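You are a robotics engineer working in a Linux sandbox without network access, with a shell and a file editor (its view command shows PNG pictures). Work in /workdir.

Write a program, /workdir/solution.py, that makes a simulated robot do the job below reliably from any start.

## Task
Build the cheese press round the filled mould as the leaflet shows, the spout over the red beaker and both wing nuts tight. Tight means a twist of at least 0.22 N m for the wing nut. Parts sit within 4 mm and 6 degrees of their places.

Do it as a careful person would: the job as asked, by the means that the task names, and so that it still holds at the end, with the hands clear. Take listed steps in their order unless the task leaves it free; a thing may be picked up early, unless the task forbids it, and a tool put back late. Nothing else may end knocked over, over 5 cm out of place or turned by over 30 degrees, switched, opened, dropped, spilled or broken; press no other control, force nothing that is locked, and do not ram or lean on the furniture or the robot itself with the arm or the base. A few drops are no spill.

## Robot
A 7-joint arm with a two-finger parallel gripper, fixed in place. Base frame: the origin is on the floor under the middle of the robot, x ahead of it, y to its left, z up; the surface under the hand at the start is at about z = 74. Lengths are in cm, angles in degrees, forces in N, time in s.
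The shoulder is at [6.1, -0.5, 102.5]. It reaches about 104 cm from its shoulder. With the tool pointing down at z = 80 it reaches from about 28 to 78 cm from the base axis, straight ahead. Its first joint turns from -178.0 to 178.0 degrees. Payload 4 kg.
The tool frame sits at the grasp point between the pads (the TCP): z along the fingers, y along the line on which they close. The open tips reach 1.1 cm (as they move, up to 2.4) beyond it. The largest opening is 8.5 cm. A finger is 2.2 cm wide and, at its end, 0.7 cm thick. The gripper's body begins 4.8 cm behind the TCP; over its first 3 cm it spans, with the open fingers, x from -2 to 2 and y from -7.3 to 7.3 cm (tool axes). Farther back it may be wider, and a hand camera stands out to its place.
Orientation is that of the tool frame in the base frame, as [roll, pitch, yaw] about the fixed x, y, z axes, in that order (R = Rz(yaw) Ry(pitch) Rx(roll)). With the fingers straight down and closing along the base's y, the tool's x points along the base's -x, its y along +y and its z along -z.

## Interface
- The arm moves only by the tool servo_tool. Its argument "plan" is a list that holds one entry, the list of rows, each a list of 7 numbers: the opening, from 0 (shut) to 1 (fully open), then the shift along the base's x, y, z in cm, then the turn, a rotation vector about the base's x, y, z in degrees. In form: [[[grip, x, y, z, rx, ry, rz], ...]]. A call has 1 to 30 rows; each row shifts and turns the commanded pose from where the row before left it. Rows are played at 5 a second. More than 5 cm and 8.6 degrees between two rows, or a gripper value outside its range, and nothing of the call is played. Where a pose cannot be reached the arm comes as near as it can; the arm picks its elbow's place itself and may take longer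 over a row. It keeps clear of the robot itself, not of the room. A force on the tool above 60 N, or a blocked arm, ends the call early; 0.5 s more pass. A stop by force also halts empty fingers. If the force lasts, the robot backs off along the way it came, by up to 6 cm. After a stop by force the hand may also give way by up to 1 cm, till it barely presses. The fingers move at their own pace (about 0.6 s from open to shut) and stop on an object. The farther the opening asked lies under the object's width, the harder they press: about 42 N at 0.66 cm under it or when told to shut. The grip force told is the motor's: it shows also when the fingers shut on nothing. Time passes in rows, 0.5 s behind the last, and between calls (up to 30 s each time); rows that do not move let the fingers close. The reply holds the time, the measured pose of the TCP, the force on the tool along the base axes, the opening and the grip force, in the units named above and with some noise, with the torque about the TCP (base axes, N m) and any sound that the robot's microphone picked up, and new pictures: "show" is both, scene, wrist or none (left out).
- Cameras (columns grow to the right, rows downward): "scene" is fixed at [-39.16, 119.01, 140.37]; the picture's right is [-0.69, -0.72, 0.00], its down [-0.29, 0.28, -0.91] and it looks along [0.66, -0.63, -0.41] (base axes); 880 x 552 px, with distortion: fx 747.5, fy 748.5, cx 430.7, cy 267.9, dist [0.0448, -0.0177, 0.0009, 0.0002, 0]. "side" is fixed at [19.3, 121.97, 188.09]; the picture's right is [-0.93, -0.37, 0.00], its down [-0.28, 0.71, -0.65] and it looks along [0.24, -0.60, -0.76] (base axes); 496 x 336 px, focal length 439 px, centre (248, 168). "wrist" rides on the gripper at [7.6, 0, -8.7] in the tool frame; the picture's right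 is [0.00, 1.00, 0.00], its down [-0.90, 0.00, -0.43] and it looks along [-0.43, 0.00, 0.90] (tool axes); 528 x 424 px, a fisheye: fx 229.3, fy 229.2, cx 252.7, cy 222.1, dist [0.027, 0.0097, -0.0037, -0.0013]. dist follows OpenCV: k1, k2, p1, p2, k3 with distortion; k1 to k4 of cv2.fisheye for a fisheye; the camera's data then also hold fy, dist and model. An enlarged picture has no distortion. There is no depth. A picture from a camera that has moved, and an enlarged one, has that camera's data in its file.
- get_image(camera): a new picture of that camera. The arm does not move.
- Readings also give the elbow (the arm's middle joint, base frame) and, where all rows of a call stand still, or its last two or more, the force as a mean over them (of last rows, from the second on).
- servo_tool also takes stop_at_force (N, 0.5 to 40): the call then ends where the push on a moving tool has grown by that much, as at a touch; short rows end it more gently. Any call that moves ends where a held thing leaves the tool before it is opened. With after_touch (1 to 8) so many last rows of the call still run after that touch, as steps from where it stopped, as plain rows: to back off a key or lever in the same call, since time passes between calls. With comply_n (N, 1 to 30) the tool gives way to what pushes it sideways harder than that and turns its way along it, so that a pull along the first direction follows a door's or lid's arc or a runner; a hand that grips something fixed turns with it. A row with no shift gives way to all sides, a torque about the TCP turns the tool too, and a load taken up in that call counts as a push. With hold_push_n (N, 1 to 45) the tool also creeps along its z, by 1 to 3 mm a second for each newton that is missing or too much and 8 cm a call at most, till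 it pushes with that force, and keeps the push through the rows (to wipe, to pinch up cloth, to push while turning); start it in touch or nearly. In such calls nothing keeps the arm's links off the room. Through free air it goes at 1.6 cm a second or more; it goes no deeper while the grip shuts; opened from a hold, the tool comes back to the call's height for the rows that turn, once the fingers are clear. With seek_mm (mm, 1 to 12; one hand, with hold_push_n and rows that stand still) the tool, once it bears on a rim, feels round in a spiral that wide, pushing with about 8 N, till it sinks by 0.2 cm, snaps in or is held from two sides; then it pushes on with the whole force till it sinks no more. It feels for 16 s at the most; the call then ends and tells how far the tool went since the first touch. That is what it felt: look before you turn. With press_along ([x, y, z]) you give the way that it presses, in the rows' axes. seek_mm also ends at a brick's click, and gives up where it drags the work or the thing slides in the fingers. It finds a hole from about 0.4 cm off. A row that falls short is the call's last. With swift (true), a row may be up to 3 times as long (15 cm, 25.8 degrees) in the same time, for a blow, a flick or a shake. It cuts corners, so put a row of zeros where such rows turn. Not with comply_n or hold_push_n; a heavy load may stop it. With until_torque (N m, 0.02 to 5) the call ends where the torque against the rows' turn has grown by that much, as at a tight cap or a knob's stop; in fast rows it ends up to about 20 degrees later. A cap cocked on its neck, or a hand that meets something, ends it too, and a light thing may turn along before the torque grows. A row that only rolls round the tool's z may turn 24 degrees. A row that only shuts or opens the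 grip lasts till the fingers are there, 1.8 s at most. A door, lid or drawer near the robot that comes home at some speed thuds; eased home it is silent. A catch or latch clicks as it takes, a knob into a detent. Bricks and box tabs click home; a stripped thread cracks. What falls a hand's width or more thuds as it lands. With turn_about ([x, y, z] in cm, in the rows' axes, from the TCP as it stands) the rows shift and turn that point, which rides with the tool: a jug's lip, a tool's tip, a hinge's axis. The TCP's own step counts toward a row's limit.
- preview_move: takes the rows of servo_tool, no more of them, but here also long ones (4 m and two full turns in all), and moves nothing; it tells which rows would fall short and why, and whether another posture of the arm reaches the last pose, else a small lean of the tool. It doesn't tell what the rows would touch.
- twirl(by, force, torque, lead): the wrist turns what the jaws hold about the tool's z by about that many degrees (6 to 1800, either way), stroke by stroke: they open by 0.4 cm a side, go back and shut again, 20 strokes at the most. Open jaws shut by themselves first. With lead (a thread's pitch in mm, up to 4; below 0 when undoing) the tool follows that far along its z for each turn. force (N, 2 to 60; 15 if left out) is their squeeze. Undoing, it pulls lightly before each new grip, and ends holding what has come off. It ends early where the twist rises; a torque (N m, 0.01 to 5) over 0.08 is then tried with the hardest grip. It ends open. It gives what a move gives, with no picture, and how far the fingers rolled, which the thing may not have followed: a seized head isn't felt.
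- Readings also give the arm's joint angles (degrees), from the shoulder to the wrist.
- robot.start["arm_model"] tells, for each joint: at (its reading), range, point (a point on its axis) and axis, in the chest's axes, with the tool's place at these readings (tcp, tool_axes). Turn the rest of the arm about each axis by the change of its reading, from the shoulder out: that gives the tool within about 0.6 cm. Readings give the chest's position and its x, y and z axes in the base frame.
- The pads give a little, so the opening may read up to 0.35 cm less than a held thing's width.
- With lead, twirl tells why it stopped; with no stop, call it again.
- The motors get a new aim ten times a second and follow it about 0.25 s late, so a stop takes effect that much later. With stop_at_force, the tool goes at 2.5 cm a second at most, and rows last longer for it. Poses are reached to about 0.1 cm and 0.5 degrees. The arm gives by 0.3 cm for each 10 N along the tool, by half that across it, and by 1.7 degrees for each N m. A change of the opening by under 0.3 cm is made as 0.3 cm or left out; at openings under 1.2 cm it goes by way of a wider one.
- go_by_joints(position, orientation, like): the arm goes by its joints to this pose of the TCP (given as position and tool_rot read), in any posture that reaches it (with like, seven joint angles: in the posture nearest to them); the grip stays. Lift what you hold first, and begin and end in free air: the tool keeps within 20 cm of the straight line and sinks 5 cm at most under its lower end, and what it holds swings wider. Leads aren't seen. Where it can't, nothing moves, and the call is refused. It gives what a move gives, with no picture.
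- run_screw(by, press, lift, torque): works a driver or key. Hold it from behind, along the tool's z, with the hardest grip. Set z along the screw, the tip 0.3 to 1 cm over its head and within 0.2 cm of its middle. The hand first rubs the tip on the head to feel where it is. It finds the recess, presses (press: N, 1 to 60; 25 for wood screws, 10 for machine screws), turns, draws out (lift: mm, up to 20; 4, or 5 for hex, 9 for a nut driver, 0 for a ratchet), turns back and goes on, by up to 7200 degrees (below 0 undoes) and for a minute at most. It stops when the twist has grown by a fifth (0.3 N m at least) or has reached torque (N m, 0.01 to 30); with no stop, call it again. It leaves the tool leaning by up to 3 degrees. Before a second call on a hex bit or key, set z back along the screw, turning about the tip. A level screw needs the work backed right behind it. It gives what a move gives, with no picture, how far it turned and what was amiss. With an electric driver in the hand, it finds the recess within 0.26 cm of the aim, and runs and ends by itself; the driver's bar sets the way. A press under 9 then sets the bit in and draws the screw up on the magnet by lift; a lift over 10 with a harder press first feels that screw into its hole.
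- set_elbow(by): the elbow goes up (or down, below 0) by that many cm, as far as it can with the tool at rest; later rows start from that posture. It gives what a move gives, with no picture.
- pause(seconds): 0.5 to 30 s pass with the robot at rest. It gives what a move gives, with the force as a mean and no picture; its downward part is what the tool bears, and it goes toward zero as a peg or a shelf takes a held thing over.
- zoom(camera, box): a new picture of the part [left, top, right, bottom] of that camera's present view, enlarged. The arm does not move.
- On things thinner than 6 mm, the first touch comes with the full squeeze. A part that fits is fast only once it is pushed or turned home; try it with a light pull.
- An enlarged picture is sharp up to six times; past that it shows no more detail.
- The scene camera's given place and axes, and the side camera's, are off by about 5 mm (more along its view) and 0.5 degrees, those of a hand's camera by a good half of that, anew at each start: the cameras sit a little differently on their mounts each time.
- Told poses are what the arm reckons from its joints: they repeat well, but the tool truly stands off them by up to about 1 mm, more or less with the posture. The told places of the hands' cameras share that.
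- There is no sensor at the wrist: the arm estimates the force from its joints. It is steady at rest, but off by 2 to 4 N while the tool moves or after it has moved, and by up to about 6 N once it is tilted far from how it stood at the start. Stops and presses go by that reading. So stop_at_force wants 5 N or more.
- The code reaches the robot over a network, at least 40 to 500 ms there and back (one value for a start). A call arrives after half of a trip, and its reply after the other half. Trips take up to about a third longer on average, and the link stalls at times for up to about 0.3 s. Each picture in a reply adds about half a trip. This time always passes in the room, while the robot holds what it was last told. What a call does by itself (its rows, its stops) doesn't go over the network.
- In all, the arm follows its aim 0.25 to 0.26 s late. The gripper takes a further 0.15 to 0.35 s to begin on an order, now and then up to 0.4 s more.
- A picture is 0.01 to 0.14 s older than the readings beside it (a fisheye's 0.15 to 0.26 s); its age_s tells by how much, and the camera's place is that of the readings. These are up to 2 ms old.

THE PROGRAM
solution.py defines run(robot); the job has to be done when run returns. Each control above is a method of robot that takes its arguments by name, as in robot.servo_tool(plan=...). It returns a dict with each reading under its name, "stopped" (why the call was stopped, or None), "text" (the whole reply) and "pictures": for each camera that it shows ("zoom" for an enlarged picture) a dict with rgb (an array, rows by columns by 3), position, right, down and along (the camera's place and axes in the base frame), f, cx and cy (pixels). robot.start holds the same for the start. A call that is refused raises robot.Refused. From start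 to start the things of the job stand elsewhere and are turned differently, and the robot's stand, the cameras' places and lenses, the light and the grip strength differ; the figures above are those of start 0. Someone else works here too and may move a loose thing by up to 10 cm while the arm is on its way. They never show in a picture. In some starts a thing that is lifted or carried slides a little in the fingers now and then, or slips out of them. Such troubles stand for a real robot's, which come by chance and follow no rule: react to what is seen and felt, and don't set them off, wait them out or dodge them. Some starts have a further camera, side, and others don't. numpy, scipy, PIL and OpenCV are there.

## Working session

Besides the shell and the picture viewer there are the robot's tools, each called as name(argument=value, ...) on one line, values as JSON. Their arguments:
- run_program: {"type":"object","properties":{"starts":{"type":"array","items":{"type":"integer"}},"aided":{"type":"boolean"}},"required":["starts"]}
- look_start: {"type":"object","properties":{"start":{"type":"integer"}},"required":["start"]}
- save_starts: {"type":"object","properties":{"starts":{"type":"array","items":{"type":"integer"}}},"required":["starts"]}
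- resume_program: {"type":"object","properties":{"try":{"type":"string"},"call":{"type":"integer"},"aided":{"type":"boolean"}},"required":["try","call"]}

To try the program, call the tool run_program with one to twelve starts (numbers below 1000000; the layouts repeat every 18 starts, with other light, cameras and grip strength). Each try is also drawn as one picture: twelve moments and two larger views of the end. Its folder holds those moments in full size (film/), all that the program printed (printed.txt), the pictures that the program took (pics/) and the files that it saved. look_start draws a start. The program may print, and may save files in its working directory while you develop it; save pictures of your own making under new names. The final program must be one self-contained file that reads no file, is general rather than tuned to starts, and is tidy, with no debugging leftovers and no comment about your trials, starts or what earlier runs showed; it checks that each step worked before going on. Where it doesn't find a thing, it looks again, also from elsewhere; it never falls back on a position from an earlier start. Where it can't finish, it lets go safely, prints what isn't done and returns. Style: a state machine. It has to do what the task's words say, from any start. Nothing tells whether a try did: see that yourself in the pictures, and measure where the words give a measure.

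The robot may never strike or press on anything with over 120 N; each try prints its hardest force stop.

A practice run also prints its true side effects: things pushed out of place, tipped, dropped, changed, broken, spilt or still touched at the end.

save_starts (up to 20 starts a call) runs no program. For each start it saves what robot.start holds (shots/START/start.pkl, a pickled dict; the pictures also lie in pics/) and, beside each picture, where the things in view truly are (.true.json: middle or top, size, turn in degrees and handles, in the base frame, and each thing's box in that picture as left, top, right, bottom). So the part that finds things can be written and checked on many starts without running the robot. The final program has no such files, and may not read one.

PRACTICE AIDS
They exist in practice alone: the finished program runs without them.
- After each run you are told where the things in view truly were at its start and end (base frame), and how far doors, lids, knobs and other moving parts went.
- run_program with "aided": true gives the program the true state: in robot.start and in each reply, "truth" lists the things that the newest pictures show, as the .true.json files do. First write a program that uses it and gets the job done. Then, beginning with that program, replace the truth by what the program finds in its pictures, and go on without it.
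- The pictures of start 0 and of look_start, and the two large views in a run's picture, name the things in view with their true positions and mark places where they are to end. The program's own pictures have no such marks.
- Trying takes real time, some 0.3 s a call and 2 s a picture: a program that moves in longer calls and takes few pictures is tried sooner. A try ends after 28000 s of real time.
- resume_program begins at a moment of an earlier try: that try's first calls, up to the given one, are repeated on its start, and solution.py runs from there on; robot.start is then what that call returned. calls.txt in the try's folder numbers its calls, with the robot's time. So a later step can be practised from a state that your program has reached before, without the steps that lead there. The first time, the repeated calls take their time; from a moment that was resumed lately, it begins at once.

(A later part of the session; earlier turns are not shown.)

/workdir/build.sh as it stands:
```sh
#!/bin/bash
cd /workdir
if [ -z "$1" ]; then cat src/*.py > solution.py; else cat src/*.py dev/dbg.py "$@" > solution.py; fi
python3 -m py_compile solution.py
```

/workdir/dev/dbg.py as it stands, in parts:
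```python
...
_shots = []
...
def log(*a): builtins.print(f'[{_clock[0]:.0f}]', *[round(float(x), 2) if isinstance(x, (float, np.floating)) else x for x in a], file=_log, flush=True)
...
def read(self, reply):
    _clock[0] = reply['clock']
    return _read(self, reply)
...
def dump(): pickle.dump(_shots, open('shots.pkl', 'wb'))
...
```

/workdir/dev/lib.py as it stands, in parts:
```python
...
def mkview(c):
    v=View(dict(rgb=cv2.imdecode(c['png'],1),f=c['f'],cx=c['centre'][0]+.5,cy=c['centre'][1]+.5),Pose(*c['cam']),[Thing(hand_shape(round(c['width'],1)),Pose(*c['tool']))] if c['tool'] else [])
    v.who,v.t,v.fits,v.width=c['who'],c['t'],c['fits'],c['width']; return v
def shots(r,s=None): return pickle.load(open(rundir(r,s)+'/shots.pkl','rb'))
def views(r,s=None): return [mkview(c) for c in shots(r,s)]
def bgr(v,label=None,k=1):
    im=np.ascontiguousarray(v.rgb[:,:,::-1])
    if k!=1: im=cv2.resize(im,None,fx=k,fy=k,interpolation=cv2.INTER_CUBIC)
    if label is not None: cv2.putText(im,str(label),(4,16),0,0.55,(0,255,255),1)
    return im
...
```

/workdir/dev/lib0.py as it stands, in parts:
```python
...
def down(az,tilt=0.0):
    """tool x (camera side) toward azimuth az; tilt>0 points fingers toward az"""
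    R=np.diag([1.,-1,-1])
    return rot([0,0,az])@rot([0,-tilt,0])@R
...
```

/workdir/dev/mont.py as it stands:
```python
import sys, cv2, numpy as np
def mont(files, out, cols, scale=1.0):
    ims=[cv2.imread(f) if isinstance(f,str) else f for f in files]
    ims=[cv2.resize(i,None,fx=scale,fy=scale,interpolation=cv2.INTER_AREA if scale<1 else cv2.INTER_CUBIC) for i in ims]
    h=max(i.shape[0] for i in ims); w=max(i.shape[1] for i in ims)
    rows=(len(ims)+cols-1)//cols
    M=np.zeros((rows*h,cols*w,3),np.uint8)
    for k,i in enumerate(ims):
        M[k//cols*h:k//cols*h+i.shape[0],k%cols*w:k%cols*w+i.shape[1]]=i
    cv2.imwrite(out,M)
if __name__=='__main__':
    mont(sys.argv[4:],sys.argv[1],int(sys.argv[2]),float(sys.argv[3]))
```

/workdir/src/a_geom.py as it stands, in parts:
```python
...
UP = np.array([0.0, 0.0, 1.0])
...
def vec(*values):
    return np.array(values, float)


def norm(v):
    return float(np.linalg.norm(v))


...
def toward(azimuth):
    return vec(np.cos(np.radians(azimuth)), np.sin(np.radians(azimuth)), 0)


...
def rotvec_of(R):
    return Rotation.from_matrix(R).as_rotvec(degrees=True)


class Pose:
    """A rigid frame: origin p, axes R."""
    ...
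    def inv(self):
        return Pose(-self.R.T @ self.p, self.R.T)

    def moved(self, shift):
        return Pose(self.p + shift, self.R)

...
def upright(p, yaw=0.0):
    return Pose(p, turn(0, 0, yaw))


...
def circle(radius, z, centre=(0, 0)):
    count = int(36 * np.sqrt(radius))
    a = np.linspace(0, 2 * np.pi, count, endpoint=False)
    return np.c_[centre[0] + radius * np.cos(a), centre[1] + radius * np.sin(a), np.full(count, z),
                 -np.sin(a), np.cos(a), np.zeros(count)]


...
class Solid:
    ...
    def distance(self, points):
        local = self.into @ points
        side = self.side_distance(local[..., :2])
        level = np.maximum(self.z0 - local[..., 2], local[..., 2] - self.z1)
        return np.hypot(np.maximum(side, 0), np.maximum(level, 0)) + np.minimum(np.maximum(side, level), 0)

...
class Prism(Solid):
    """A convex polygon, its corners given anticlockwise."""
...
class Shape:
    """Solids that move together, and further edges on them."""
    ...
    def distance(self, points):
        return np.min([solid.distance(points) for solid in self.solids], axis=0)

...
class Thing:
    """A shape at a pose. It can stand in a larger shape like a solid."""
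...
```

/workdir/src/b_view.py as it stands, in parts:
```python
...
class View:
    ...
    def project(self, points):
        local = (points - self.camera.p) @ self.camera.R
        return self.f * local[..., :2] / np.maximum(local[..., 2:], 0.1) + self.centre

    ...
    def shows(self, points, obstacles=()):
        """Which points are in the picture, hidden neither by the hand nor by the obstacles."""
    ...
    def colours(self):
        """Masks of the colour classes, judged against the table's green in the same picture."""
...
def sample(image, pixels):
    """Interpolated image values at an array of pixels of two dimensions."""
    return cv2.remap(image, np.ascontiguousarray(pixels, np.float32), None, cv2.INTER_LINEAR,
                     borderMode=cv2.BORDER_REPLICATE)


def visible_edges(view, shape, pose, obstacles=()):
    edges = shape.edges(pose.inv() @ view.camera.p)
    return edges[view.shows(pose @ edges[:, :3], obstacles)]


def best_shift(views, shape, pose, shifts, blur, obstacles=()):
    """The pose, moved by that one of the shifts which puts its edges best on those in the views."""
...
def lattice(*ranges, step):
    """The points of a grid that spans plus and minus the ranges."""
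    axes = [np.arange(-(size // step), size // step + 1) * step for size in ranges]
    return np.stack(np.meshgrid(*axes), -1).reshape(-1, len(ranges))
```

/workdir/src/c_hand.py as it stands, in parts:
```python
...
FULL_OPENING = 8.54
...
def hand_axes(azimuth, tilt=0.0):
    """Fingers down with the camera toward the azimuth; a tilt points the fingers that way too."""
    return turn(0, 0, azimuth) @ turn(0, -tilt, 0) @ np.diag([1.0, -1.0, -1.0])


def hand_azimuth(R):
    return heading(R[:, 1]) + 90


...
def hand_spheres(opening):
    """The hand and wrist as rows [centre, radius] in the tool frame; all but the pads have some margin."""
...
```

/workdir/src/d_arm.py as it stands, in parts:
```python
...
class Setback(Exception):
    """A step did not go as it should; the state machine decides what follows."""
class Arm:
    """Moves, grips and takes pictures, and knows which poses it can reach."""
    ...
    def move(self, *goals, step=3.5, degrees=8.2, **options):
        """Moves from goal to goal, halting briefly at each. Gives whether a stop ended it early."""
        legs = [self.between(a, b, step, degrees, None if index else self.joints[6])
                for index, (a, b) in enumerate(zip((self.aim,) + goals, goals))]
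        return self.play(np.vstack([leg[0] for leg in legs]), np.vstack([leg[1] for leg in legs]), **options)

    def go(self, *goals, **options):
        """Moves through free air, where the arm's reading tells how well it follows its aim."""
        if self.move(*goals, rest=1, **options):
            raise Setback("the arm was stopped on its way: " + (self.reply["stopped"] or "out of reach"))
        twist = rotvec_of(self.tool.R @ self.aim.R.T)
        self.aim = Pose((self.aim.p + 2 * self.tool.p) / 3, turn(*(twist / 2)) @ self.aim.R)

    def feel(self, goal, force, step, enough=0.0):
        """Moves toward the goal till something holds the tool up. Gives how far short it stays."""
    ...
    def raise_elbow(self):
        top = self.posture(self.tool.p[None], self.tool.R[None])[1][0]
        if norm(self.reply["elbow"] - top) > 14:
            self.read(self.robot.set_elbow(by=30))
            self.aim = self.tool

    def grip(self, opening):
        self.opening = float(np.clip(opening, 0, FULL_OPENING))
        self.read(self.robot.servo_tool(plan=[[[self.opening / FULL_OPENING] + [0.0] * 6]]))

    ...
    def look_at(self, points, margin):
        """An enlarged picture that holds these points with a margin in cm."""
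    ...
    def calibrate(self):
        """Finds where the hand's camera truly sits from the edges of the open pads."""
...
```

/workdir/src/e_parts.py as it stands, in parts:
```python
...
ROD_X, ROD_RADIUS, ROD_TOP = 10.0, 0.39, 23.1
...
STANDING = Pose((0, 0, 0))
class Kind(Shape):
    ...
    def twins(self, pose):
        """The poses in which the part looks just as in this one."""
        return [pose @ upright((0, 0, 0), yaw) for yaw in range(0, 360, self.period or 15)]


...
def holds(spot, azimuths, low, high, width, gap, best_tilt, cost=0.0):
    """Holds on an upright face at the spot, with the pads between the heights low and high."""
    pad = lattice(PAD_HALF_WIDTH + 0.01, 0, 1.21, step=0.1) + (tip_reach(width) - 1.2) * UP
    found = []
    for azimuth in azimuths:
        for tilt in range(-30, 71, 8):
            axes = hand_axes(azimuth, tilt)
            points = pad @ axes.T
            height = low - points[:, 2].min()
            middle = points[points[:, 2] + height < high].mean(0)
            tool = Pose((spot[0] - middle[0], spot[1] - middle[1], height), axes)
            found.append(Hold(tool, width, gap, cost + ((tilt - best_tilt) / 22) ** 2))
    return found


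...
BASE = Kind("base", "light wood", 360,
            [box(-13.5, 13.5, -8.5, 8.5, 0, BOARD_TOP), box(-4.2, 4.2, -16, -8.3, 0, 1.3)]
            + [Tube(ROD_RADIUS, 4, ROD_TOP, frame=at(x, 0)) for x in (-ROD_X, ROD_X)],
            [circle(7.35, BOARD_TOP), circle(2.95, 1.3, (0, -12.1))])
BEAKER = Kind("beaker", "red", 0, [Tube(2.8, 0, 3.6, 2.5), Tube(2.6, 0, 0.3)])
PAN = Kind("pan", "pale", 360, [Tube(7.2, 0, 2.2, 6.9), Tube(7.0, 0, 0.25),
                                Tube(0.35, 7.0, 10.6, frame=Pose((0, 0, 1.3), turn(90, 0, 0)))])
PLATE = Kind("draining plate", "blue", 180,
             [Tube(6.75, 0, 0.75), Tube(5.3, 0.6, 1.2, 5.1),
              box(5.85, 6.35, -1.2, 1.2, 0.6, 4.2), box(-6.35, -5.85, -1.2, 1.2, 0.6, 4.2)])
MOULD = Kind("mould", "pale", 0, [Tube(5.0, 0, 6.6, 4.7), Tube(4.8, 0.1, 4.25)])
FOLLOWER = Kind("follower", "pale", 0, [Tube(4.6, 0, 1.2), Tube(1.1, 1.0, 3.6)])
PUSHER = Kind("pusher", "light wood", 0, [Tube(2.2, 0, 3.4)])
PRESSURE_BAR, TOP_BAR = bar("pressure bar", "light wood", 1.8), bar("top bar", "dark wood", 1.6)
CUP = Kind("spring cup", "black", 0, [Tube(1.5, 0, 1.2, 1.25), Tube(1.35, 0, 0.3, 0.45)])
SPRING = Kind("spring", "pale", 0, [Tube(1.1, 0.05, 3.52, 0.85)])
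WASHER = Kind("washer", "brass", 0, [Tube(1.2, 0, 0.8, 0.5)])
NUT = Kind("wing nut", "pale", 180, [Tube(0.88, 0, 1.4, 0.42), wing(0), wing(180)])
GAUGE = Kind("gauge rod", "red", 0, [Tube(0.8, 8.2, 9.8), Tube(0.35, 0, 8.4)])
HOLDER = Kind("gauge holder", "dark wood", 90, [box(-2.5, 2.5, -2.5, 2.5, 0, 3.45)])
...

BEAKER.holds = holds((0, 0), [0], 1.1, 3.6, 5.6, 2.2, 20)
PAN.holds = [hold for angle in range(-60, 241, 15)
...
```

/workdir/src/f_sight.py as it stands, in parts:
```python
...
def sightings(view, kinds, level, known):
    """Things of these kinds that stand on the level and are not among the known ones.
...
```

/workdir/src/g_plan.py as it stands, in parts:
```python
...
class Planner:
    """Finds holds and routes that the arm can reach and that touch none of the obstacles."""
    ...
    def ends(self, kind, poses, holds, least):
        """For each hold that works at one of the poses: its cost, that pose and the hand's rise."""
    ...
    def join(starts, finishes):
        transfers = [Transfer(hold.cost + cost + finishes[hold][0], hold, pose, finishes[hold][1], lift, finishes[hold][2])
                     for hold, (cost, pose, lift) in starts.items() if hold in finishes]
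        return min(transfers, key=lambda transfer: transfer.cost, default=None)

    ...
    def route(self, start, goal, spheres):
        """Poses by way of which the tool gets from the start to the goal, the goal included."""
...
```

```bash
cd /workdir; python3 - <<'EOF'
p='/workdir/src/e_parts.py'; s=open(p).read()
s=s.replace("for tilt in range(-30, 71, 8):","for tilt in (-30, -22, -14, -6, 2, 10, 18, 26, 34, 42, 50, 56, 60, 64, 68):")
s=s.replace("BEAKER.holds = holds((0, 0), [0], 1.1, 3.6, 5.6, 2.2, 20)","BEAKER.holds = holds((0, 0), [0], 1.1, 3.6, 5.6, 2.2, 20) + holds((-0.3, 0), [0], 1.7, 3.6, 5.6, 1.6, 20, cost=1)")
s=s.rstrip()+'''


class Step:
    """A part of the leaflet: its place on the base, the part it nests in and how deep it goes in."""

    def __init__(self, kind, x, y, z, depth, nest=None):
        self.kind, self.place, self.depth, self.nest = kind, vec(x, y, z), depth, nest
        self.on_rods = depth is None
        if self.on_rods:
            self.depth = ROD_TOP - z


def pair(kind, z):
    return [Step(kind, x, 0, z, None) for x in (-ROD_X, ROD_X)]


STEPS = [Step(BEAKER, 0, -12.1, 0.8, 0.5), Step(PAN, 0, 0, 4.22, 0.5), Step(PLATE, 0, 0, 4.47, 1.95, PAN),
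         Step(MOULD, 0, 0, 5.22, 0.45, PLATE), Step(FOLLOWER, 0, 0, 9.47, 2.35, MOULD),
         Step(PUSHER, 0, 0, 13.07, 0, FOLLOWER), Step(PRESSURE_BAR, 0, 0, 16.47, None),
         *pair(CUP, 18.27), *pair(SPRING, 18.57), Step(TOP_BAR, 0, 0, 22.17, None)]


'''
open(p,'w').write(s)
EOF
cat > src/h_bench.py <<'EOF'
# ---------------------------------------------------------------- the bench

TABLE_LEVEL = 74.0
LOOSE_KINDS = [BEAKER, PAN, PLATE, MOULD, FOLLOWER, PUSHER, PRESSURE_BAR, TOP_BAR, HOLDER] + 2 * [CUP, SPRING, WASHER, NUT]
CELLS = np.dstack(np.meshgrid(np.arange(10.0, 135), np.arange(-75.0, 115)))


class Bench:
    """What stands where on the table, as far as the hand's camera has shown it."""

    def __init__(self, arm):
        self.arm, self.level = arm, TABLE_LEVEL
        self.press, self.loose, self.leaflet = None, [], []
        self.missing = [BASE] + LOOSE_KINDS
        self.bare, self.seen = (np.zeros(CELLS.shape[:2], bool) for _ in range(2))

    def things(self, *without):
        return [thing for thing in [self.press] + self.loose if thing and thing not in without]

    def planner(self, *without):
        return Planner(self.arm, self.level, self.things(*without) + self.leaflet)

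    def fitted(self, kind):
        return [thing for thing in self.press.kind.solids if thing.kind is kind]

    def attach(self, thing):
        self.loose.remove(thing)
        part = Thing(thing.kind, self.press.pose.inv() @ thing.pose)
        self.press.kind = Shape(self.press.kind.solids + [part])
        return part

    def close_up(self, points):
        """A picture of these points, wide enough to show what is round them."""
        return self.arm.look_at(points, max(1.5, 6 - np.ptp(points, axis=0).max() / 2))

    # the survey

    def station(self, bearing, radius):
        """A pose high over the table from which the camera looks straight down."""
        return Pose(self.arm.shoulder * [1, 1, 0] + radius * toward(bearing) + (self.level + 35) * UP,
                    hand_axes(bearing, 25))

    def scan(self):
        """Looks over the table under the camera, tile by tile, for the things still missing."""
        camera = (self.arm.tool @ self.arm.mount).p
        ground = upright((*camera[:2], self.level), self.arm.bearing(camera))
        for x, y in ((-7, -16), (-7, 16), (28, -18), (28, 18)):
            view = self.arm.look_at(ground @ (vec(x, y, 0) + lattice(21, 21, 0, step=21)), 0)
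            self.map_table(view)
            self.collect(view)

    def map_table(self, view):
        points = np.dstack([CELLS, np.full(self.bare.shape, self.level)])
        shown = view.shows(points.reshape(-1, 3)).reshape(self.bare.shape)
        self.seen |= shown
        self.bare |= shown & (sample(view.colours["table"].astype(np.float32), view.project(points)) > 0.9)

    def collect(self, view):
        """Takes a closer look at whatever in the view might be one of the missing things."""
        tried = []
        for merit, guess in sightings(view, set(self.missing), self.level, self.things()):
            middle = guess.points.mean(0)
            if (merit < 0.95 or not self.missing or any(norm(middle - other) < 2 for other in tried)
                    or any(thing.distance(middle) < 0.3 for thing in self.things())):
                continue
            tried.append(middle)
            close = self.close_up(guess.points[guess.points[:, 2] < self.level + 8])
            for merit, thing in sightings(close, set(self.missing), self.level, self.things()):
                if merit > 1.25 and norm(thing.points.mean(0) - middle) < 1.5 + 0.4 * guess.kind.radius:
                    self.add(thing, close)
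                    break

    def add(self, thing, view):
        self.missing.remove(thing.kind)
        if thing.kind is BASE:
            pose = fit_pose([view], BASE, thing.pose, vec(0.5, 0.5, 0.5, 0.01, 0.01, 1), reaches=(0.5, 0.3, 0.2, 0.1))[0]
            self.press, self.level = Thing(Shape([Thing(BASE, STANDING)]), pose), pose.p[2]
        else:
            self.loose.append(thing)
        if thing.kind is HOLDER:
            self.loose.append(Thing(GAUGE, thing.pose.moved(0.5 * UP)))

    def outline_table(self):
        """Finds the table's outline and, as an obstacle, the large thing on it that is no part."""
        _, labels, stats, _ = cv2.connectedComponentsWithStats(cv2.erode(self.bare.astype(np.uint8), np.ones((2, 2))))
        hull = cv2.convexHull(np.argwhere(labels == 1 + stats[1:, 4].argmax())[:, ::-1])
        self.top = cv2.fillConvexPoly(np.zeros(self.bare.shape, np.uint8), hull, 1)
        points = np.dstack([CELLS, np.full(self.bare.shape, self.level + 0.5)])
        unknown = (self.top > 0) & self.seen & ~self.bare
        for thing in self.things():
            unknown &= thing.distance(points) > 3
        count, labels, stats, _ = cv2.connectedComponentsWithStats(
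            cv2.morphologyEx(unknown.astype(np.uint8), cv2.MORPH_OPEN, np.ones((5, 5))))
        self.leaflet = []
        for label in range(1, count):
            if stats[label, 4] > 150:
                hull = cv2.convexHull((CELLS[labels == label][:, None] + lattice(1, 1, step=1)).reshape(-1, 2).astype(np.float32))
                corners = cv2.approxPolyDP(hull, 0.7, True)[:, 0]
                self.leaflet.append(Thing(Shape([Prism(corners, 0, 30)]), Pose(self.level * UP)))

    # measuring

    def measure(self, thing, view, spread=LYING, within=1.2):
        """Fits the thing to the view, up to so many cm from where it was. Gives the pose and support."""
        others = self.things(thing)
        pose = best_shift([view], thing.kind, thing.pose, lattice(within, within, 0, step=0.1), 0.07, others)
        return fit_pose([view], thing.kind, pose, spread, others)

    def measure_press(self, view):
        """Updates where the press stands. Gives whether the view showed it."""
        pose, support = self.measure(self.press, view, vec(0.3, 0.3, 0.06, 0.01, 0.01, 1), 0.6)
        if support > 0.5:
            self.press.pose = pose
        return support > 0.5


EOF
cat > src/j_job.py <<'EOF'
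# ---------------------------------------------------------------- the job

IN_HAND = vec(0.3, 0.05, 0.3, 1.5, 4, 1.5)
STATIONS = [(12, 46), (-25, 46), (48, 46), (15, 32), (-35, 32), (55, 32), (30, 60), (-10, 62)]


class Job:
    """The state machine. Each state is a method that gives the next state."""

    def __init__(self, robot):
        self.arm = Arm(robot)
        self.bench = Bench(self.arm)
        self.steps = list(STEPS)
        self.part = self.transfer = self.held = None

    def run(self):
        state = self.survey
        while state:
            state = state()

    # helpers

    def spheres(self):
        spheres = hand_spheres(round(self.arm.width, 1))
        if self.held:
            carried = self.part.kind.spheres
            spheres = np.vstack([spheres, np.c_[self.held @ carried[:, :3], carried[:, 3]]])
        return spheres

    def travel(self, goal):
        arm = self.arm
        planner = self.bench.planner(self.held and self.part)
        way = planner.route(arm.aim, goal, self.spheres())
        arm.go(*way)
        arm.raise_elbow()
        self.follow()

    def follow(self):
        if self.held:
            self.part.pose = self.arm.tool @ self.held

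    def measure_held(self):
        """Finds how the part sits in the fingers."""
        self.follow()
        part, arm = self.part, self.arm
        view = self.bench.close_up(part.points)
        shifts = lattice(0.8, 0, 0.8, step=0.08) @ arm.tool.R.T
        pose = best_shift([view], part.kind, part.pose, shifts, 0.06)
        pose, support = fit_pose([view], part.kind, pose, IN_HAND, basis=Pose(arm.tool @ (1.5 * UP), arm.tool.R))
        if support < 0.4:
            raise Setback(f"the {part.kind.name} is not in the fingers as it was")
        self.held = view.hand[0].pose.inv() @ pose
        self.follow()

    def seat(self):
        """Where the part of the present step belongs."""
        step, bench = self.steps[0], self.bench
        place = step.place.copy()
        if step.nest:
            place[:2] = bench.fitted(step.nest)[0].pose.p[:2]
        return bench.press.pose @ Pose(place)

    # states

    def survey(self):
        arm, bench = self.arm, self.bench
        arm.grip(FULL_OPENING)
        arm.go(Pose((*arm.tool.p[:2], max(arm.tool.p[2], bench.level + 33)), arm.tool.R))
        calibrated = False
        for index, (bearing, radius) in enumerate(STATIONS):
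            if index > 2 and not bench.missing:
                break
            arm.go(bench.station(bearing, radius))
            arm.raise_elbow()
            calibrated = calibrated or arm.calibrate()
            bench.scan()
        if bench.missing:
            raise Setback("did not find: " + ", ".join(kind.name for kind in bench.missing))
        bench.outline_table()
        return self.choose

    def choose(self):
        if not self.steps:
            return None
        step, bench = self.steps[0], self.bench
        kind, options = step.kind, []
        for part in (thing for thing in bench.loose if thing.kind is kind):
            planner = bench.planner(part)
            starts = planner.ends(kind, kind.twins(part.pose), kind.holds, 4)
            finishes = planner.ends(kind, kind.twins(self.seat()), starts, step.depth + 1.2)
            options.append((planner.join(starts, finishes), part))
        options = [option for option in options if option[0]]
        if not options:
            raise Setback(f"found no way to carry the {kind.name}")
        self.transfer, self.part = min(options, key=lambda option: option[0].cost)
        return self.approach

    def approach(self):
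        arm, bench, part, transfer = self.arm, self.bench, self.part, self.transfer
        part.pose = transfer.source
        arm.grip(transfer.hold.opening)
        self.travel((part.pose @ transfer.hold.tool).moved(transfer.lift * UP))
        pose, support = bench.measure(part, bench.close_up(part.points))
        if support < 0.5:
            raise Setback(f"the {part.kind.name} is not where it was")
        part.pose = pose
        return self.grasp

    def grasp(self):
        arm, part, transfer = self.arm, self.part, self.transfer
        hold = transfer.hold
        grasp = part.pose @ hold.tool
        arm.go(grasp.moved(transfer.lift * UP))
        if arm.feel(grasp, 9, 0.5, enough=0.2) > 0.25:
            raise Setback(f"the fingers met something over the {part.kind.name}")
        arm.grip(hold.width - 1.0)
        if abs(arm.width - hold.width) > 0.4 or arm.width < 0.15:
            raise Setback(f"the fingers missed the {part.kind.name}")
        self.held = arm.tool.inv() @ part.pose
        arm.go(arm.aim.moved(transfer.lift * UP), step=1.2)
        self.measure_held()
        return self.carry

    def carry(self):
        transfer = self.transfer
        self.travel((transfer.target @ self.held.inv()).moved(transfer.entry * UP))
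        return self.insert

    def insert(self):
        arm, bench, step = self.arm, self.bench, self.steps[0]
        for _ in range(4):
            self.measure_held()
            if not bench.measure_press(bench.close_up(bench.press.points[bench.press.points[:, 2] < bench.level + 15])):
                raise Setback("the press is not where it was")
            target = self.seat() @ upright((0, 0, 0), self.transfer.target.yaw - bench.press.pose.yaw if not step.kind.period
                                           else step.kind.period * round((self.transfer.target.yaw - bench.press.pose.yaw) / step.kind.period))
            goal = target @ self.held.inv()
            arm.go(goal.moved((step.depth + 0.5) * UP), step=0.8)
            arm.go(goal.moved((step.depth + 0.5) * UP))
            short = arm.feel(goal.moved(-0.5 * UP), 6, 0.2, enough=0.7) - 0.5
            self.follow()
            if short < 0.25:
                return self.release
            arm.move(goal.moved((step.depth + 0.5) * UP), step=0.5)
        raise Setback(f"the {step.kind.name} does not go into its place")

    def release(self):
        arm, bench, part, transfer = self.arm, self.bench, self.part, self.transfer
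        arm.grip(transfer.hold.opening)
        self.held = None
        arm.go(arm.aim.moved(transfer.entry * UP), step=1.2)
        view = bench.close_up(part.points)
        part.pose, support = bench.measure(part, view, vec(0.3, 0.3, 0.05, 0.5, 0.5, 3), 0.6)
        bench.attach(part)
        self.steps.pop(0)
        return self.choose


def run(robot):
    Job(robot).run()
EOF
cat >> dev/dbg.py <<'EOF'
_fit = fit_pose
_quiet = [0]
def nm(shape): return getattr(shape, 'name', 'press' if len(shape.solids) and isinstance(shape.solids[0], Thing) else 'shape')
def fit_pose(views, shape, pose, spread, obstacles=(), *a, **k):
    r = _fit(views, shape, pose, spread, obstacles, *a, **k)
    who = traceback.extract_stack()[-2].name
    for v in views:
        if who != 'sightings' or r[1] > .5:
            E = visible_edges(v, shape, r[0], obstacles); _shots[v.n]['fits'].append((nm(shape), v.project(r[0] @ E[:, :3]).astype(np.float32)))
    if who != 'sightings': log('  fit', traceback.extract_stack()[-3].name, nm(shape), f'#{views[0].n} sup {r[1]:.2f}', r[0].p, f'yaw {r[0].yaw:.1f} lean {r[0].lean:.1f}')
    return r
def _wrap(cls, name, before=None, after=None):
    f = getattr(cls, name)
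    def g(self, *a, **k):
        if before: before(self, *a, **k)
        r = f(self, *a, **k)
        if after: after(self, r, *a, **k)
        return r
    g.__name__ = name; setattr(cls, name, g)
_wrap(Bench, 'add', after=lambda s, r, t, v: log('  found', t.kind.name, t.pose.p, f'yaw {t.pose.yaw:.0f} lean {t.pose.lean:.0f} #{v.n}'))
_wrap(Bench, 'outline_table', after=lambda s, r: log('  leaflet', [t.kind.solids[0].corners.round().tolist() for t in s.leaflet]))
_wrap(Arm, 'feel', after=lambda s, r, g, *a, **k: log('  feel short', r, 'off mm', 10 * (s.tool.p - g.p), 'F', s.force))
_wrap(Arm, 'grip', after=lambda s, r, o: log('  grip', o, s.width, s.reply['finger_force']) if s.reply['finger_force'] > 3 else 0)
def _play(s, r, *a, **k):
    if r and "row's line" not in (s.reply['stopped'] or ''): log('  STOP', s.reply['stopped'], [x for x in s.reply['text'].split('\n') if 'reach' in x], s.joints)
    for x in s.reply['text'].split('\n'):
        if 'sound' in x or 'heard' in x or 'microph' in x: log('  SOUND', x)
_wrap(Arm, 'play', after=_play)
_wrap(Job, 'measure_held', after=lambda s, r: log('    held d', (s.held @ s.transfer.hold.tool).p, rotvec_of((s.held @ s.transfer.hold.tool).R)))
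def _tr(s):
    t = s.transfer; log('==', s.part.kind.name, f'cost {t.cost:.1f} tilt {np.degrees(np.arcsin((t.source.R @ t.hold.tool.R)[2, 0])):.0f} az {hand_azimuth(t.source.R @ t.hold.tool.R):.0f}->{hand_azimuth(t.target.R @ t.hold.tool.R):.0f}', t.hold.tool.p)
_wrap(Job, 'approach', before=_tr)
_init = Setback.__init__
def _sb(self, *a): log('SETBACK', *a); _init(self, *a)
Setback.__init__ = _sb
_run = run
def run(robot):
    try: _run(robot)
    except Exception: log(traceback.format_exc()[-900:])
    log('cpu', time.process_time()); dump()
EOF
cat > dev/none.py <<'EOF'
EOF
cat > dev/show.py <<'EOF'
exec(open('/workdir/dev/lib.py').read())
# usage: show.py run cols scale start:i,j,k ...
r=sys.argv[1]; ims=[]; raw=os.environ.get('RAW')
for a in sys.argv[4:]:
    s,I=a.split(':'); S=shots(r,s)
    for i in I.split(','):
        for j in (range(int(i.split('..')[0]),int(i.split('..')[1])+1) if '..' in i else [int(i)]):
            v=mkview(S[j]); im=bgr(v,f'{s}:{j}')
            for n,(name,px) in enumerate([] if raw else v.fits):
                for u in px: cv2.circle(im,tuple(np.round(u*16).astype(int)),13,[(0,0,255),(255,0,255),(255,0,0),(0,200,0)][n%4],-1,cv2.LINE_AA,4)
            ims.append(im if im.shape[1]<=528 else cv2.resize(im,None,fx=528/im.shape[0],fy=528/im.shape[0])[:,int((im.shape[1]*528/im.shape[0]-528)/2):][:,:528])
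mont(ims,'/workdir/v/a.png',int(sys.argv[2]),float(sys.argv[3]))
EOF
./build.sh dev/none.py
```

```text
(no output)
```

run_program(starts=[10,13])

```text
start 10: the program ran to its end; ended at 70 s after 79 calls; force stops 0; side effects: cp beaker is still touched; picture: runs/008_start10/film.png
truly, at the start (base frame, cm): cheese press base middle [60.9, 18.6, 85.6], turned -87.0 degrees; whey beaker middle [67.9, 68.3, 75.8], turned 75.0 degrees; whey pan middle [66.9, 50.3, 75.1], turned -101.0 degrees; draining plate middle [45.2, 63.6, 76.1], turned -164.0 degrees; filled cheese mould middle [46.4, 42.6, 77.3], turned -78.0 degrees; cheese follower middle [79.5, -17.8, 75.8], turned -128.0 degrees; pusher block middle [42.0, 29.1, 75.7], turned -88.0 degrees; pressure bar middle [63.1, 0.2, 74.9], turned 1.0 degrees; top bar middle [61.5, -6.5, 74.8], turned 0.0 degrees; gauge rod middle [65.6, -16.5, 79.4], turned -81.0 degrees; spring cup middle [79.3, -2.6, 74.6], turned -115.0 degrees; press spring middle [59.3, -33.8, 75.8], turned -125.0 degrees; thick washer middle [43.8, 4.4, 74.4], turned 118.0 degrees; spring cup middle [67.0, -25.3, 74.6], turned 66.0 degrees; press spring middle [55.3, -25.3, 75.8], turned -164.0 degrees; thick washer middle [46.9, -13.3, 74.4], turned -77.0 degrees
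truly, at the end (base frame, cm): cheese press base middle [60.9, 18.6, 85.6], turned -87.0 degrees; whey beaker middle [52.6, 18.8, 77.6], turned 30.0 degrees; whey pan middle [66.9, 50.3, 75.1], turned -101.0 degrees; draining plate middle [45.2, 63.6, 76.1], turned -164.0 degrees; filled cheese mould middle [46.4, 42.6, 77.3], turned -78.0 degrees; cheese follower middle [79.5, -17.8, 75.8], turned -128.0 degrees; pusher block middle [42.0, 29.1, 75.7], turned -88.0 degrees; pressure bar middle [63.1, 0.2, 74.9], turned 1.0 degrees; top bar middle [61.5, -6.5, 74.8], turned 0.0 degrees; gauge rod middle [65.6, -16.5, 79.4], turned -81.0 degrees; spring cup middle [79.3, -2.6, 74.6], turned -115.0 degrees; press spring middle [59.3, -33.8, 75.8], turned -125.0 degrees; thick washer middle [43.8, 4.4, 74.4], turned 118.0 degrees; spring cup middle [67.0, -25.3, 74.6], turned 66.0 degrees; press spring middle [55.3, -25.3, 75.8], turned -164.0 degrees; thick washer middle [46.9, -13.3, 74.4], turned -77.0 degrees

start 13: the program ran to its end; ended at 240 s after 156 calls; force stops 0; side effects: cp follower is still touched; picture: runs/008_start13/film.png
truly, at the start (base frame, cm): cheese press base middle [60.6, 14.9, 85.6], turned -92.0 degrees; whey beaker middle [61.5, 57.8, 75.8], turned 20.0 degrees; whey pan middle [62.5, 41.9, 75.1], turned -99.0 degrees; draining plate middle [44.2, 62.9, 76.1], turned -72.0 degrees; filled cheese mould middle [43.2, 45.3, 77.3], turned -110.0 degrees; cheese follower middle [73.7, -32.2, 75.8], turned -170.0 degrees; pusher block middle [41.9, 16.1, 75.7], turned -169.0 degrees; pressure bar middle [58.0, -3.7, 74.9], turned 1.0 degrees; top bar middle [50.1, -12.0, 74.8], turned -5.0 degrees; gauge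 rod middle [54.2, -21.1, 79.4], turned -93.0 degrees; spring cup middle [39.0, 4.4, 74.6], turned -92.0 degrees; press spring middle [64.2, -23.7, 75.8], turned 165.0 degrees; thick washer middle [39.7, -20.2, 74.4], turned -10.0 degrees; spring cup middle [77.3, -5.0, 74.6], turned -159.0 degrees; press spring middle [54.6, -32.8, 75.8], turned 68.0 degrees; thick washer middle [48.1, -37.5, 74.4], turned 10.0 degrees
truly, at the end (base frame, cm): cheese press base middle [60.6, 14.9, 85.6], turned -92.0 degrees; whey beaker middle [52.2, 15.0, 76.7], turned -15.0 degrees; whey pan middle [65.9, 13.8, 79.4], turned 60.0 degrees; draining plate middle [64.5, 14.4, 80.8], turned 90.0 degrees; filled cheese mould middle [64.4, 14.3, 82.7], turned -137.0 degrees; cheese follower middle [64.5, 14.2, 87.6], turned -132.0 degrees; pusher block middle [41.9, 16.1, 75.7], turned -169.0 degrees; pressure bar middle [58.0, -3.7, 74.9], turned 1.0 degrees; top bar middle [50.1, -12.0, 74.8], turned -5.0 degrees; gauge rod middle [54.2, -21.1, 79.4], turned -93.0 degrees; spring cup middle [39.0, 4.4, 74.6], turned -92.0 degrees; press spring middle [64.2, -23.7, 75.8], turned 165.0 degrees; thick washer middle [39.7, -20.2, 74.4], turned -10.0 degrees; spring cup middle [77.3, -5.0, 74.6], turned -159.0 degrees; press spring middle [54.6, -32.8, 75.8], turned 68.0 degrees; thick washer middle [48.1, -37.5, 74.4], turned 10.0 degrees
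```

```bash
cd /workdir; grep -v "found\|File\|\^\^\|~~" runs/008_start10/log.txt | tail -32 | cut -c1-170; echo; grep -v "File\|\^\^\|~~" runs/008_start13/log.txt | cut -c1-150 | awk 'NR<100'
```

```text
[7]   fit survey shape #0 sup 1.00 [0.21 0.16 0.08] yaw -0.3 lean 0.1
[7]   fit g base #17 sup 0.94 [64.37 18.99 73.99] yaw -87.4 lean 0.0
[36]   leaflet [[[106.0, 27.0], [106.0, 34.0], [91.0, 72.0], [84.0, 72.0], [82.0, 71.0], [82.0, 28.0]]]
[36] == beaker cost 1.3 tilt 42 az 48->3 [-0.54  0.    3.32]
[43]   fit approach beaker #46 sup 0.98 [67.57 68.36 73.99] yaw 49.2 lean 0.0
[47]   feel short 0.0 off mm [ 0.48  0.17 -1.11] F [-1.2  2.2  0.8]
[48]   grip 4.6 5.61 37.6
[50]   fit g beaker #47 sup 1.00 [67.51 68.43 77.94] yaw 48.6 lean 1.0
[50]     held d [ 0.07 -0.01  0.04] [-1.37  0.4  -0.18]
[58]   fit g beaker #48 sup 0.58 [51.81 18.34 78.44] yaw 2.7 lean 7.6
[58]     held d [ 0.55  0.12 -0.36] [-2.6  -6.85 -1.51]
[58]   fit measure_press press #49 sup 0.97 [64.48 18.97 73.93] yaw -87.4 lean 0.0
[63]   feel short 1.67 off mm [-0.23  0.16 16.74] F [-3.4  3.7 -1.3]
[64]   fit g beaker #50 sup 0.43 [51.99 18.53 75.29] yaw 2.8 lean 5.6
[64]     held d [0.24 0.3  0.06] [ -1.72 -12.34  -0.45]
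[64]   fit measure_press press #51 sup 0.96 [64.47 18.95 73.93] yaw -87.4 lean 0.0
[69]   feel short 1.13 off mm [ 0.08 -0.89 11.34] F [-1.   3.7 -0.5]
[70]   fit g beaker #52 sup 0.36 [52.07 18.32 75.88] yaw 3.1 lean 0.9
[70] SETBACK the beaker is not in the fingers as it was
[70] Traceback (most recent call last):
    try: _run(robot)
    Job(robot).run()
    state = state()
    self.measure_held()
    r = f(self, *a, **k)
    raise Setback(f"the {part.kind.name} is not in the fingers as it was")
<run_path>.Setback: the beaker is not in the fingers as it was

[70] cpu 10.56

[8]   fit survey shape #0 sup 0.99 [ 0.15 -0.09  0.33] yaw -0.3 lean 0.0
[8]   found gauge holder [ 54.2  -21.29  74.  ] yaw 87 lean 0 #3
[8]   found spring cup [39.08  4.28 74.  ] yaw -0 lean 0 #4
[8]   found spring [ 64.24 -23.8   74.  ] yaw 4 lean 0 #5
[8]   found wing nut [34.73 -3.11 74.88] yaw 46 lean 90 #6
[8]   found pressure bar [58.1  -3.86 74.  ] yaw 1 lean 0 #7
[8]   found pusher [41.99 15.94 74.  ] yaw 1 lean 0 #9
[8]   fit g base #10 sup 0.95 [64.36 14.59 73.98] yaw -91.9 lean 0.0
[8]   found base [64.36 14.59 74.  ] yaw -92 lean 0 #10
[8]   found mould [43.3  45.16 73.98] yaw -0 lean 0 #11
[8]   found spring cup [77.41 -5.19 73.97] yaw 0 lean 0 #13
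[8]   found follower [ 73.73 -32.48  73.98] yaw 1 lean 0 #14
[8]   found beaker [61.59 57.75 73.97] yaw 2 lean 0 #16
[8]   found pan [64.29 41.5  73.97] yaw 114 lean 0 #17
[24]   found washer [ 48.08 -37.68  73.97] yaw 4 lean 0 #19
[24]   found spring [ 54.61 -32.96  73.97] yaw 1 lean 0 #20
[24]   found washer [ 39.7  -20.32  73.98] yaw 3 lean 0 #21
[24]   found top bar [ 50.12 -12.11  73.97] yaw 175 lean 0 #23
[33]   found draining plate [44.34 62.74 73.98] yaw 109 lean 0 #30
[43]   found wing nut [ 35.08 -32.2   74.85] yaw 81 lean 90 #36
[43]   leaflet [[[104.0, 58.0], [97.0, 58.0], [77.0, 52.0], [77.0, 42.0], [82.0, 9.0], [102.0, 11.0], [105.0, 13.0]]]
[43] == beaker cost 0.1 tilt 26 az 47->13 [-0.34  0.    3.38]
[56]   fit approach beaker #40 sup 1.00 [61.54 57.65 73.98] yaw 47.4 lean 0.0
[60]   feel short 0.0 off mm [-0.67  0.11 -0.76] F [-1.6 -0.7  0.9]
[61]   grip 4.6 5.56 37.3
[63]   fit g beaker #41 sup 1.00 [61.61 57.67 78.01] yaw 47.5 lean 1.2
[63]     held d [ 0.13  0.01 -0.03] [ 0.53  0.94 -0.01]
[68]   fit g beaker #42 sup 0.99 [52.23 14.97 77.78] yaw 13.7 lean 0.9
[68]     held d [ 0.13  0.01 -0.03] [1.37 0.72 0.09]
[68]   fit measure_press press #43 sup 0.86 [64.33 14.57 74.03] yaw -91.9 lean 0.0
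[74]   feel short 0.64 off mm [-0.31  0.95  6.4 ] F [-0.3  1.   0.8]
[77]   fit release beaker #44 sup 1.00 [52.2  14.86 74.93] yaw 17.0 lean 0.3
[77] == pan cost 1.0 tilt 2 az -51->103 [-1.77  6.82  3.17]
[84]   fit approach pan #45 sup 0.58 [64.05 41.53 73.96] yaw 111.5 lean 0.0
[88]   feel short 0.0 off mm [-0.65  0.29 -0.44] F [-0.1  0.1  0.9]
[89]   grip -0.7 0.4 40.5
[91]   fit g pan #46 sup 0.79 [64.03 41.47 77.62] yaw 111.7 lean 0.9
[91]     held d [ 0.05 -0.15  0.33] [ 0.74 -0.86 -0.18]
[101]   fit g pan #47 sup 0.82 [64.49 14.62 81.06] yaw -93.2 lean 0.7
[101]     held d [-0.15 -0.06  0.17] [ 0.53 -0.48  1.05]
[101]   fit measure_press press #48 sup 0.96 [64.44 14.67 74.04] yaw -91.8 lean 0.0
[107]   feel short 0.0 off mm [-0.55  0.2   3.04] F [-1.9 -1.1  3. ]
[111]   fit release pan #49 sup 0.84 [64.54 14.71 78.22] yaw -92.1 lean 0.3
[111] == draining plate cost 3.9 tilt -22 az -71->88 [5.66 0.   4.25]
[121]   fit approach draining plate #50 sup 0.81 [44.14 62.76 73.96] yaw 108.2 lean 0.0
[126]   feel short 0.0 off mm [ 0.2  -0.18 -0.73] F [-2.4 -0.1  0.8]
[127]   grip 1.4 2.39 40.2
[129]   fit g draining plate #51 sup 0.79 [44.11 62.76 77.97] yaw 108.5 lean 0.4
[129]     held d [-0.17 -0.06 -0.02] [-0.73 -0.12 -0.41]
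[138]   fit g draining plate #52 sup 0.78 [64.57 14.62 82.  ] yaw -91.5 lean 0.2
[138]     held d [-0.16 -0.05 -0.  ] [-0.7  -0.03 -0.52]
[138]   fit measure_press press #53 sup 0.89 [64.47 14.74 74.04] yaw -91.7 lean 0.0
[145]   feel short 0.67 off mm [-0.09  0.04  6.67] F [-0.7  0.4  1.2]
[148]   fit release draining plate #54 sup 0.65 [64.78 14.83 78.7 ] yaw -92.0 lean 0.9
[148] == mould cost 0.0 tilt 2 az 60->28 [4.85 0.04 7.02]
[155]   fit approach mould #55 sup 0.83 [43.35 45.14 73.98] yaw 148.8 lean 0.0
[159]   feel short 0.0 off mm [ 0.4  -0.02 -0.49] F [-0.3  0.1  1.4]
[160]   grip -0.7 0.4 41.0
[162]   fit g mould #56 sup 0.74 [43.4  45.11 77.96] yaw 148.8 lean 0.2
[162]     held d [ 0.03 -0.06 -0.04] [ 0.01 -0.13 -0.08]
[167]   fit g mould #57 sup 0.80 [64.88 14.65 82.41] yaw 118.1 lean 0.4
[167]     held d [ 0.04 -0.06 -0.05] [ 0.15 -0.09  0.03]
[167]   fit measure_press press #58 sup 0.84 [64.43 14.59 74.06] yaw -91.8 lean 0.0
[173]   feel short 0.62 off mm [0.28 0.15 6.23] F [-1.1 -0.8 -2.4]
[176]   fit release mould #59 sup 0.78 [64.85 14.59 79.39] yaw 118.6 lean 0.3
[176] == follower cost 0.0 tilt 18 az -29->13 [-0.39  0.    4.15]
[184]   fit approach follower #60 sup 0.75 [ 73.64 -32.4   73.98] yaw -24.1 lean 0.0
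[188]   feel short 0.0 off mm [ 0.4   0.07 -1.97] F [-0.8  1.3  1.6]
[189]   grip 1.2 2.16 38.4
[191]   fit g follower #61 sup 0.93 [ 73.53 -32.54  78.07] yaw -23.9 lean 0.9
[191]     held d [ 0.05 -0.03 -0.17] [-0.63 -0.89 -0.02]
[198]   fit g follower #62 sup 0.70 [64.98 14.5  87.13] yaw 13.1 lean 1.6
[198]     held d [ 0.24 -0.18 -0.23] [-1.82 -1.85 -0.48]
[198]   fit measure_press press #63 sup 0.84 [64.39 14.54 74.08] yaw -91.7 lean 0.0
[207]   feel short 0.76 off mm [0.41 0.19 7.61] F [-2.   1.1  0.2]
[209]   fit g follower #64 sup 0.63 [64.86 14.43 86.61] yaw 13.2 lean 0.9
[209]     held d [ 0.49 -0.26 -0.41] [-2.16 -2.99 -0.41]
[209]   fit measure_press press #65 sup 0.79 [64.38 14.55 74.11] yaw -91.8 lean 0.0
[217]   feel short 1.04 off mm [ 0.19  0.39 10.44] F [-1.   1.2  1.1]
[219]   fit g follower #66 sup 0.69 [64.83 14.4  86.47] yaw 13.0 lean 0.9
[219]     held d [ 0.51 -0.3  -0.49] [-2.63 -2.6  -0.29]
[219]   fit measure_press press #67 sup 0.78 [64.38 14.53 74.1 ] yaw -91.7 lean 0.0
[228]   feel short 1.14 off mm [ 0.1   0.22 11.36] F [-0.4  1.  -0.2]
[230]   fit g follower #68 sup 0.51 [64.87 14.41 86.58] yaw 12.2 lean 1.7
[230]     held d [ 0.66 -0.28 -0.64] [-1.42 -2.67  0.82]
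[230]   fit measure_press press #69 sup 0.75 [64.4  14.51 74.14] yaw -91.9 lean 0.0
[238]   feel short 1.21 off mm [-0.18  0.23 12.06] F [-2.3  0.9  1.9]
[239] SETBACK the follower does not go into its place
[239] Traceback (most recent call last):
    try: _run(robot)
    Job(robot).run()
    state = state()
    raise Setback(f"the {step.kind.name} does not go into its place")
<run_path>.Setback: the follower does not go into its place

[239] cpu 16.83
```

```bash
cd /workdir; python3 dev/show.py 8 4 0.85 10:48,50 13:17,47,53,54,57,59,61,62,63,64
```

```text
(no output)
```

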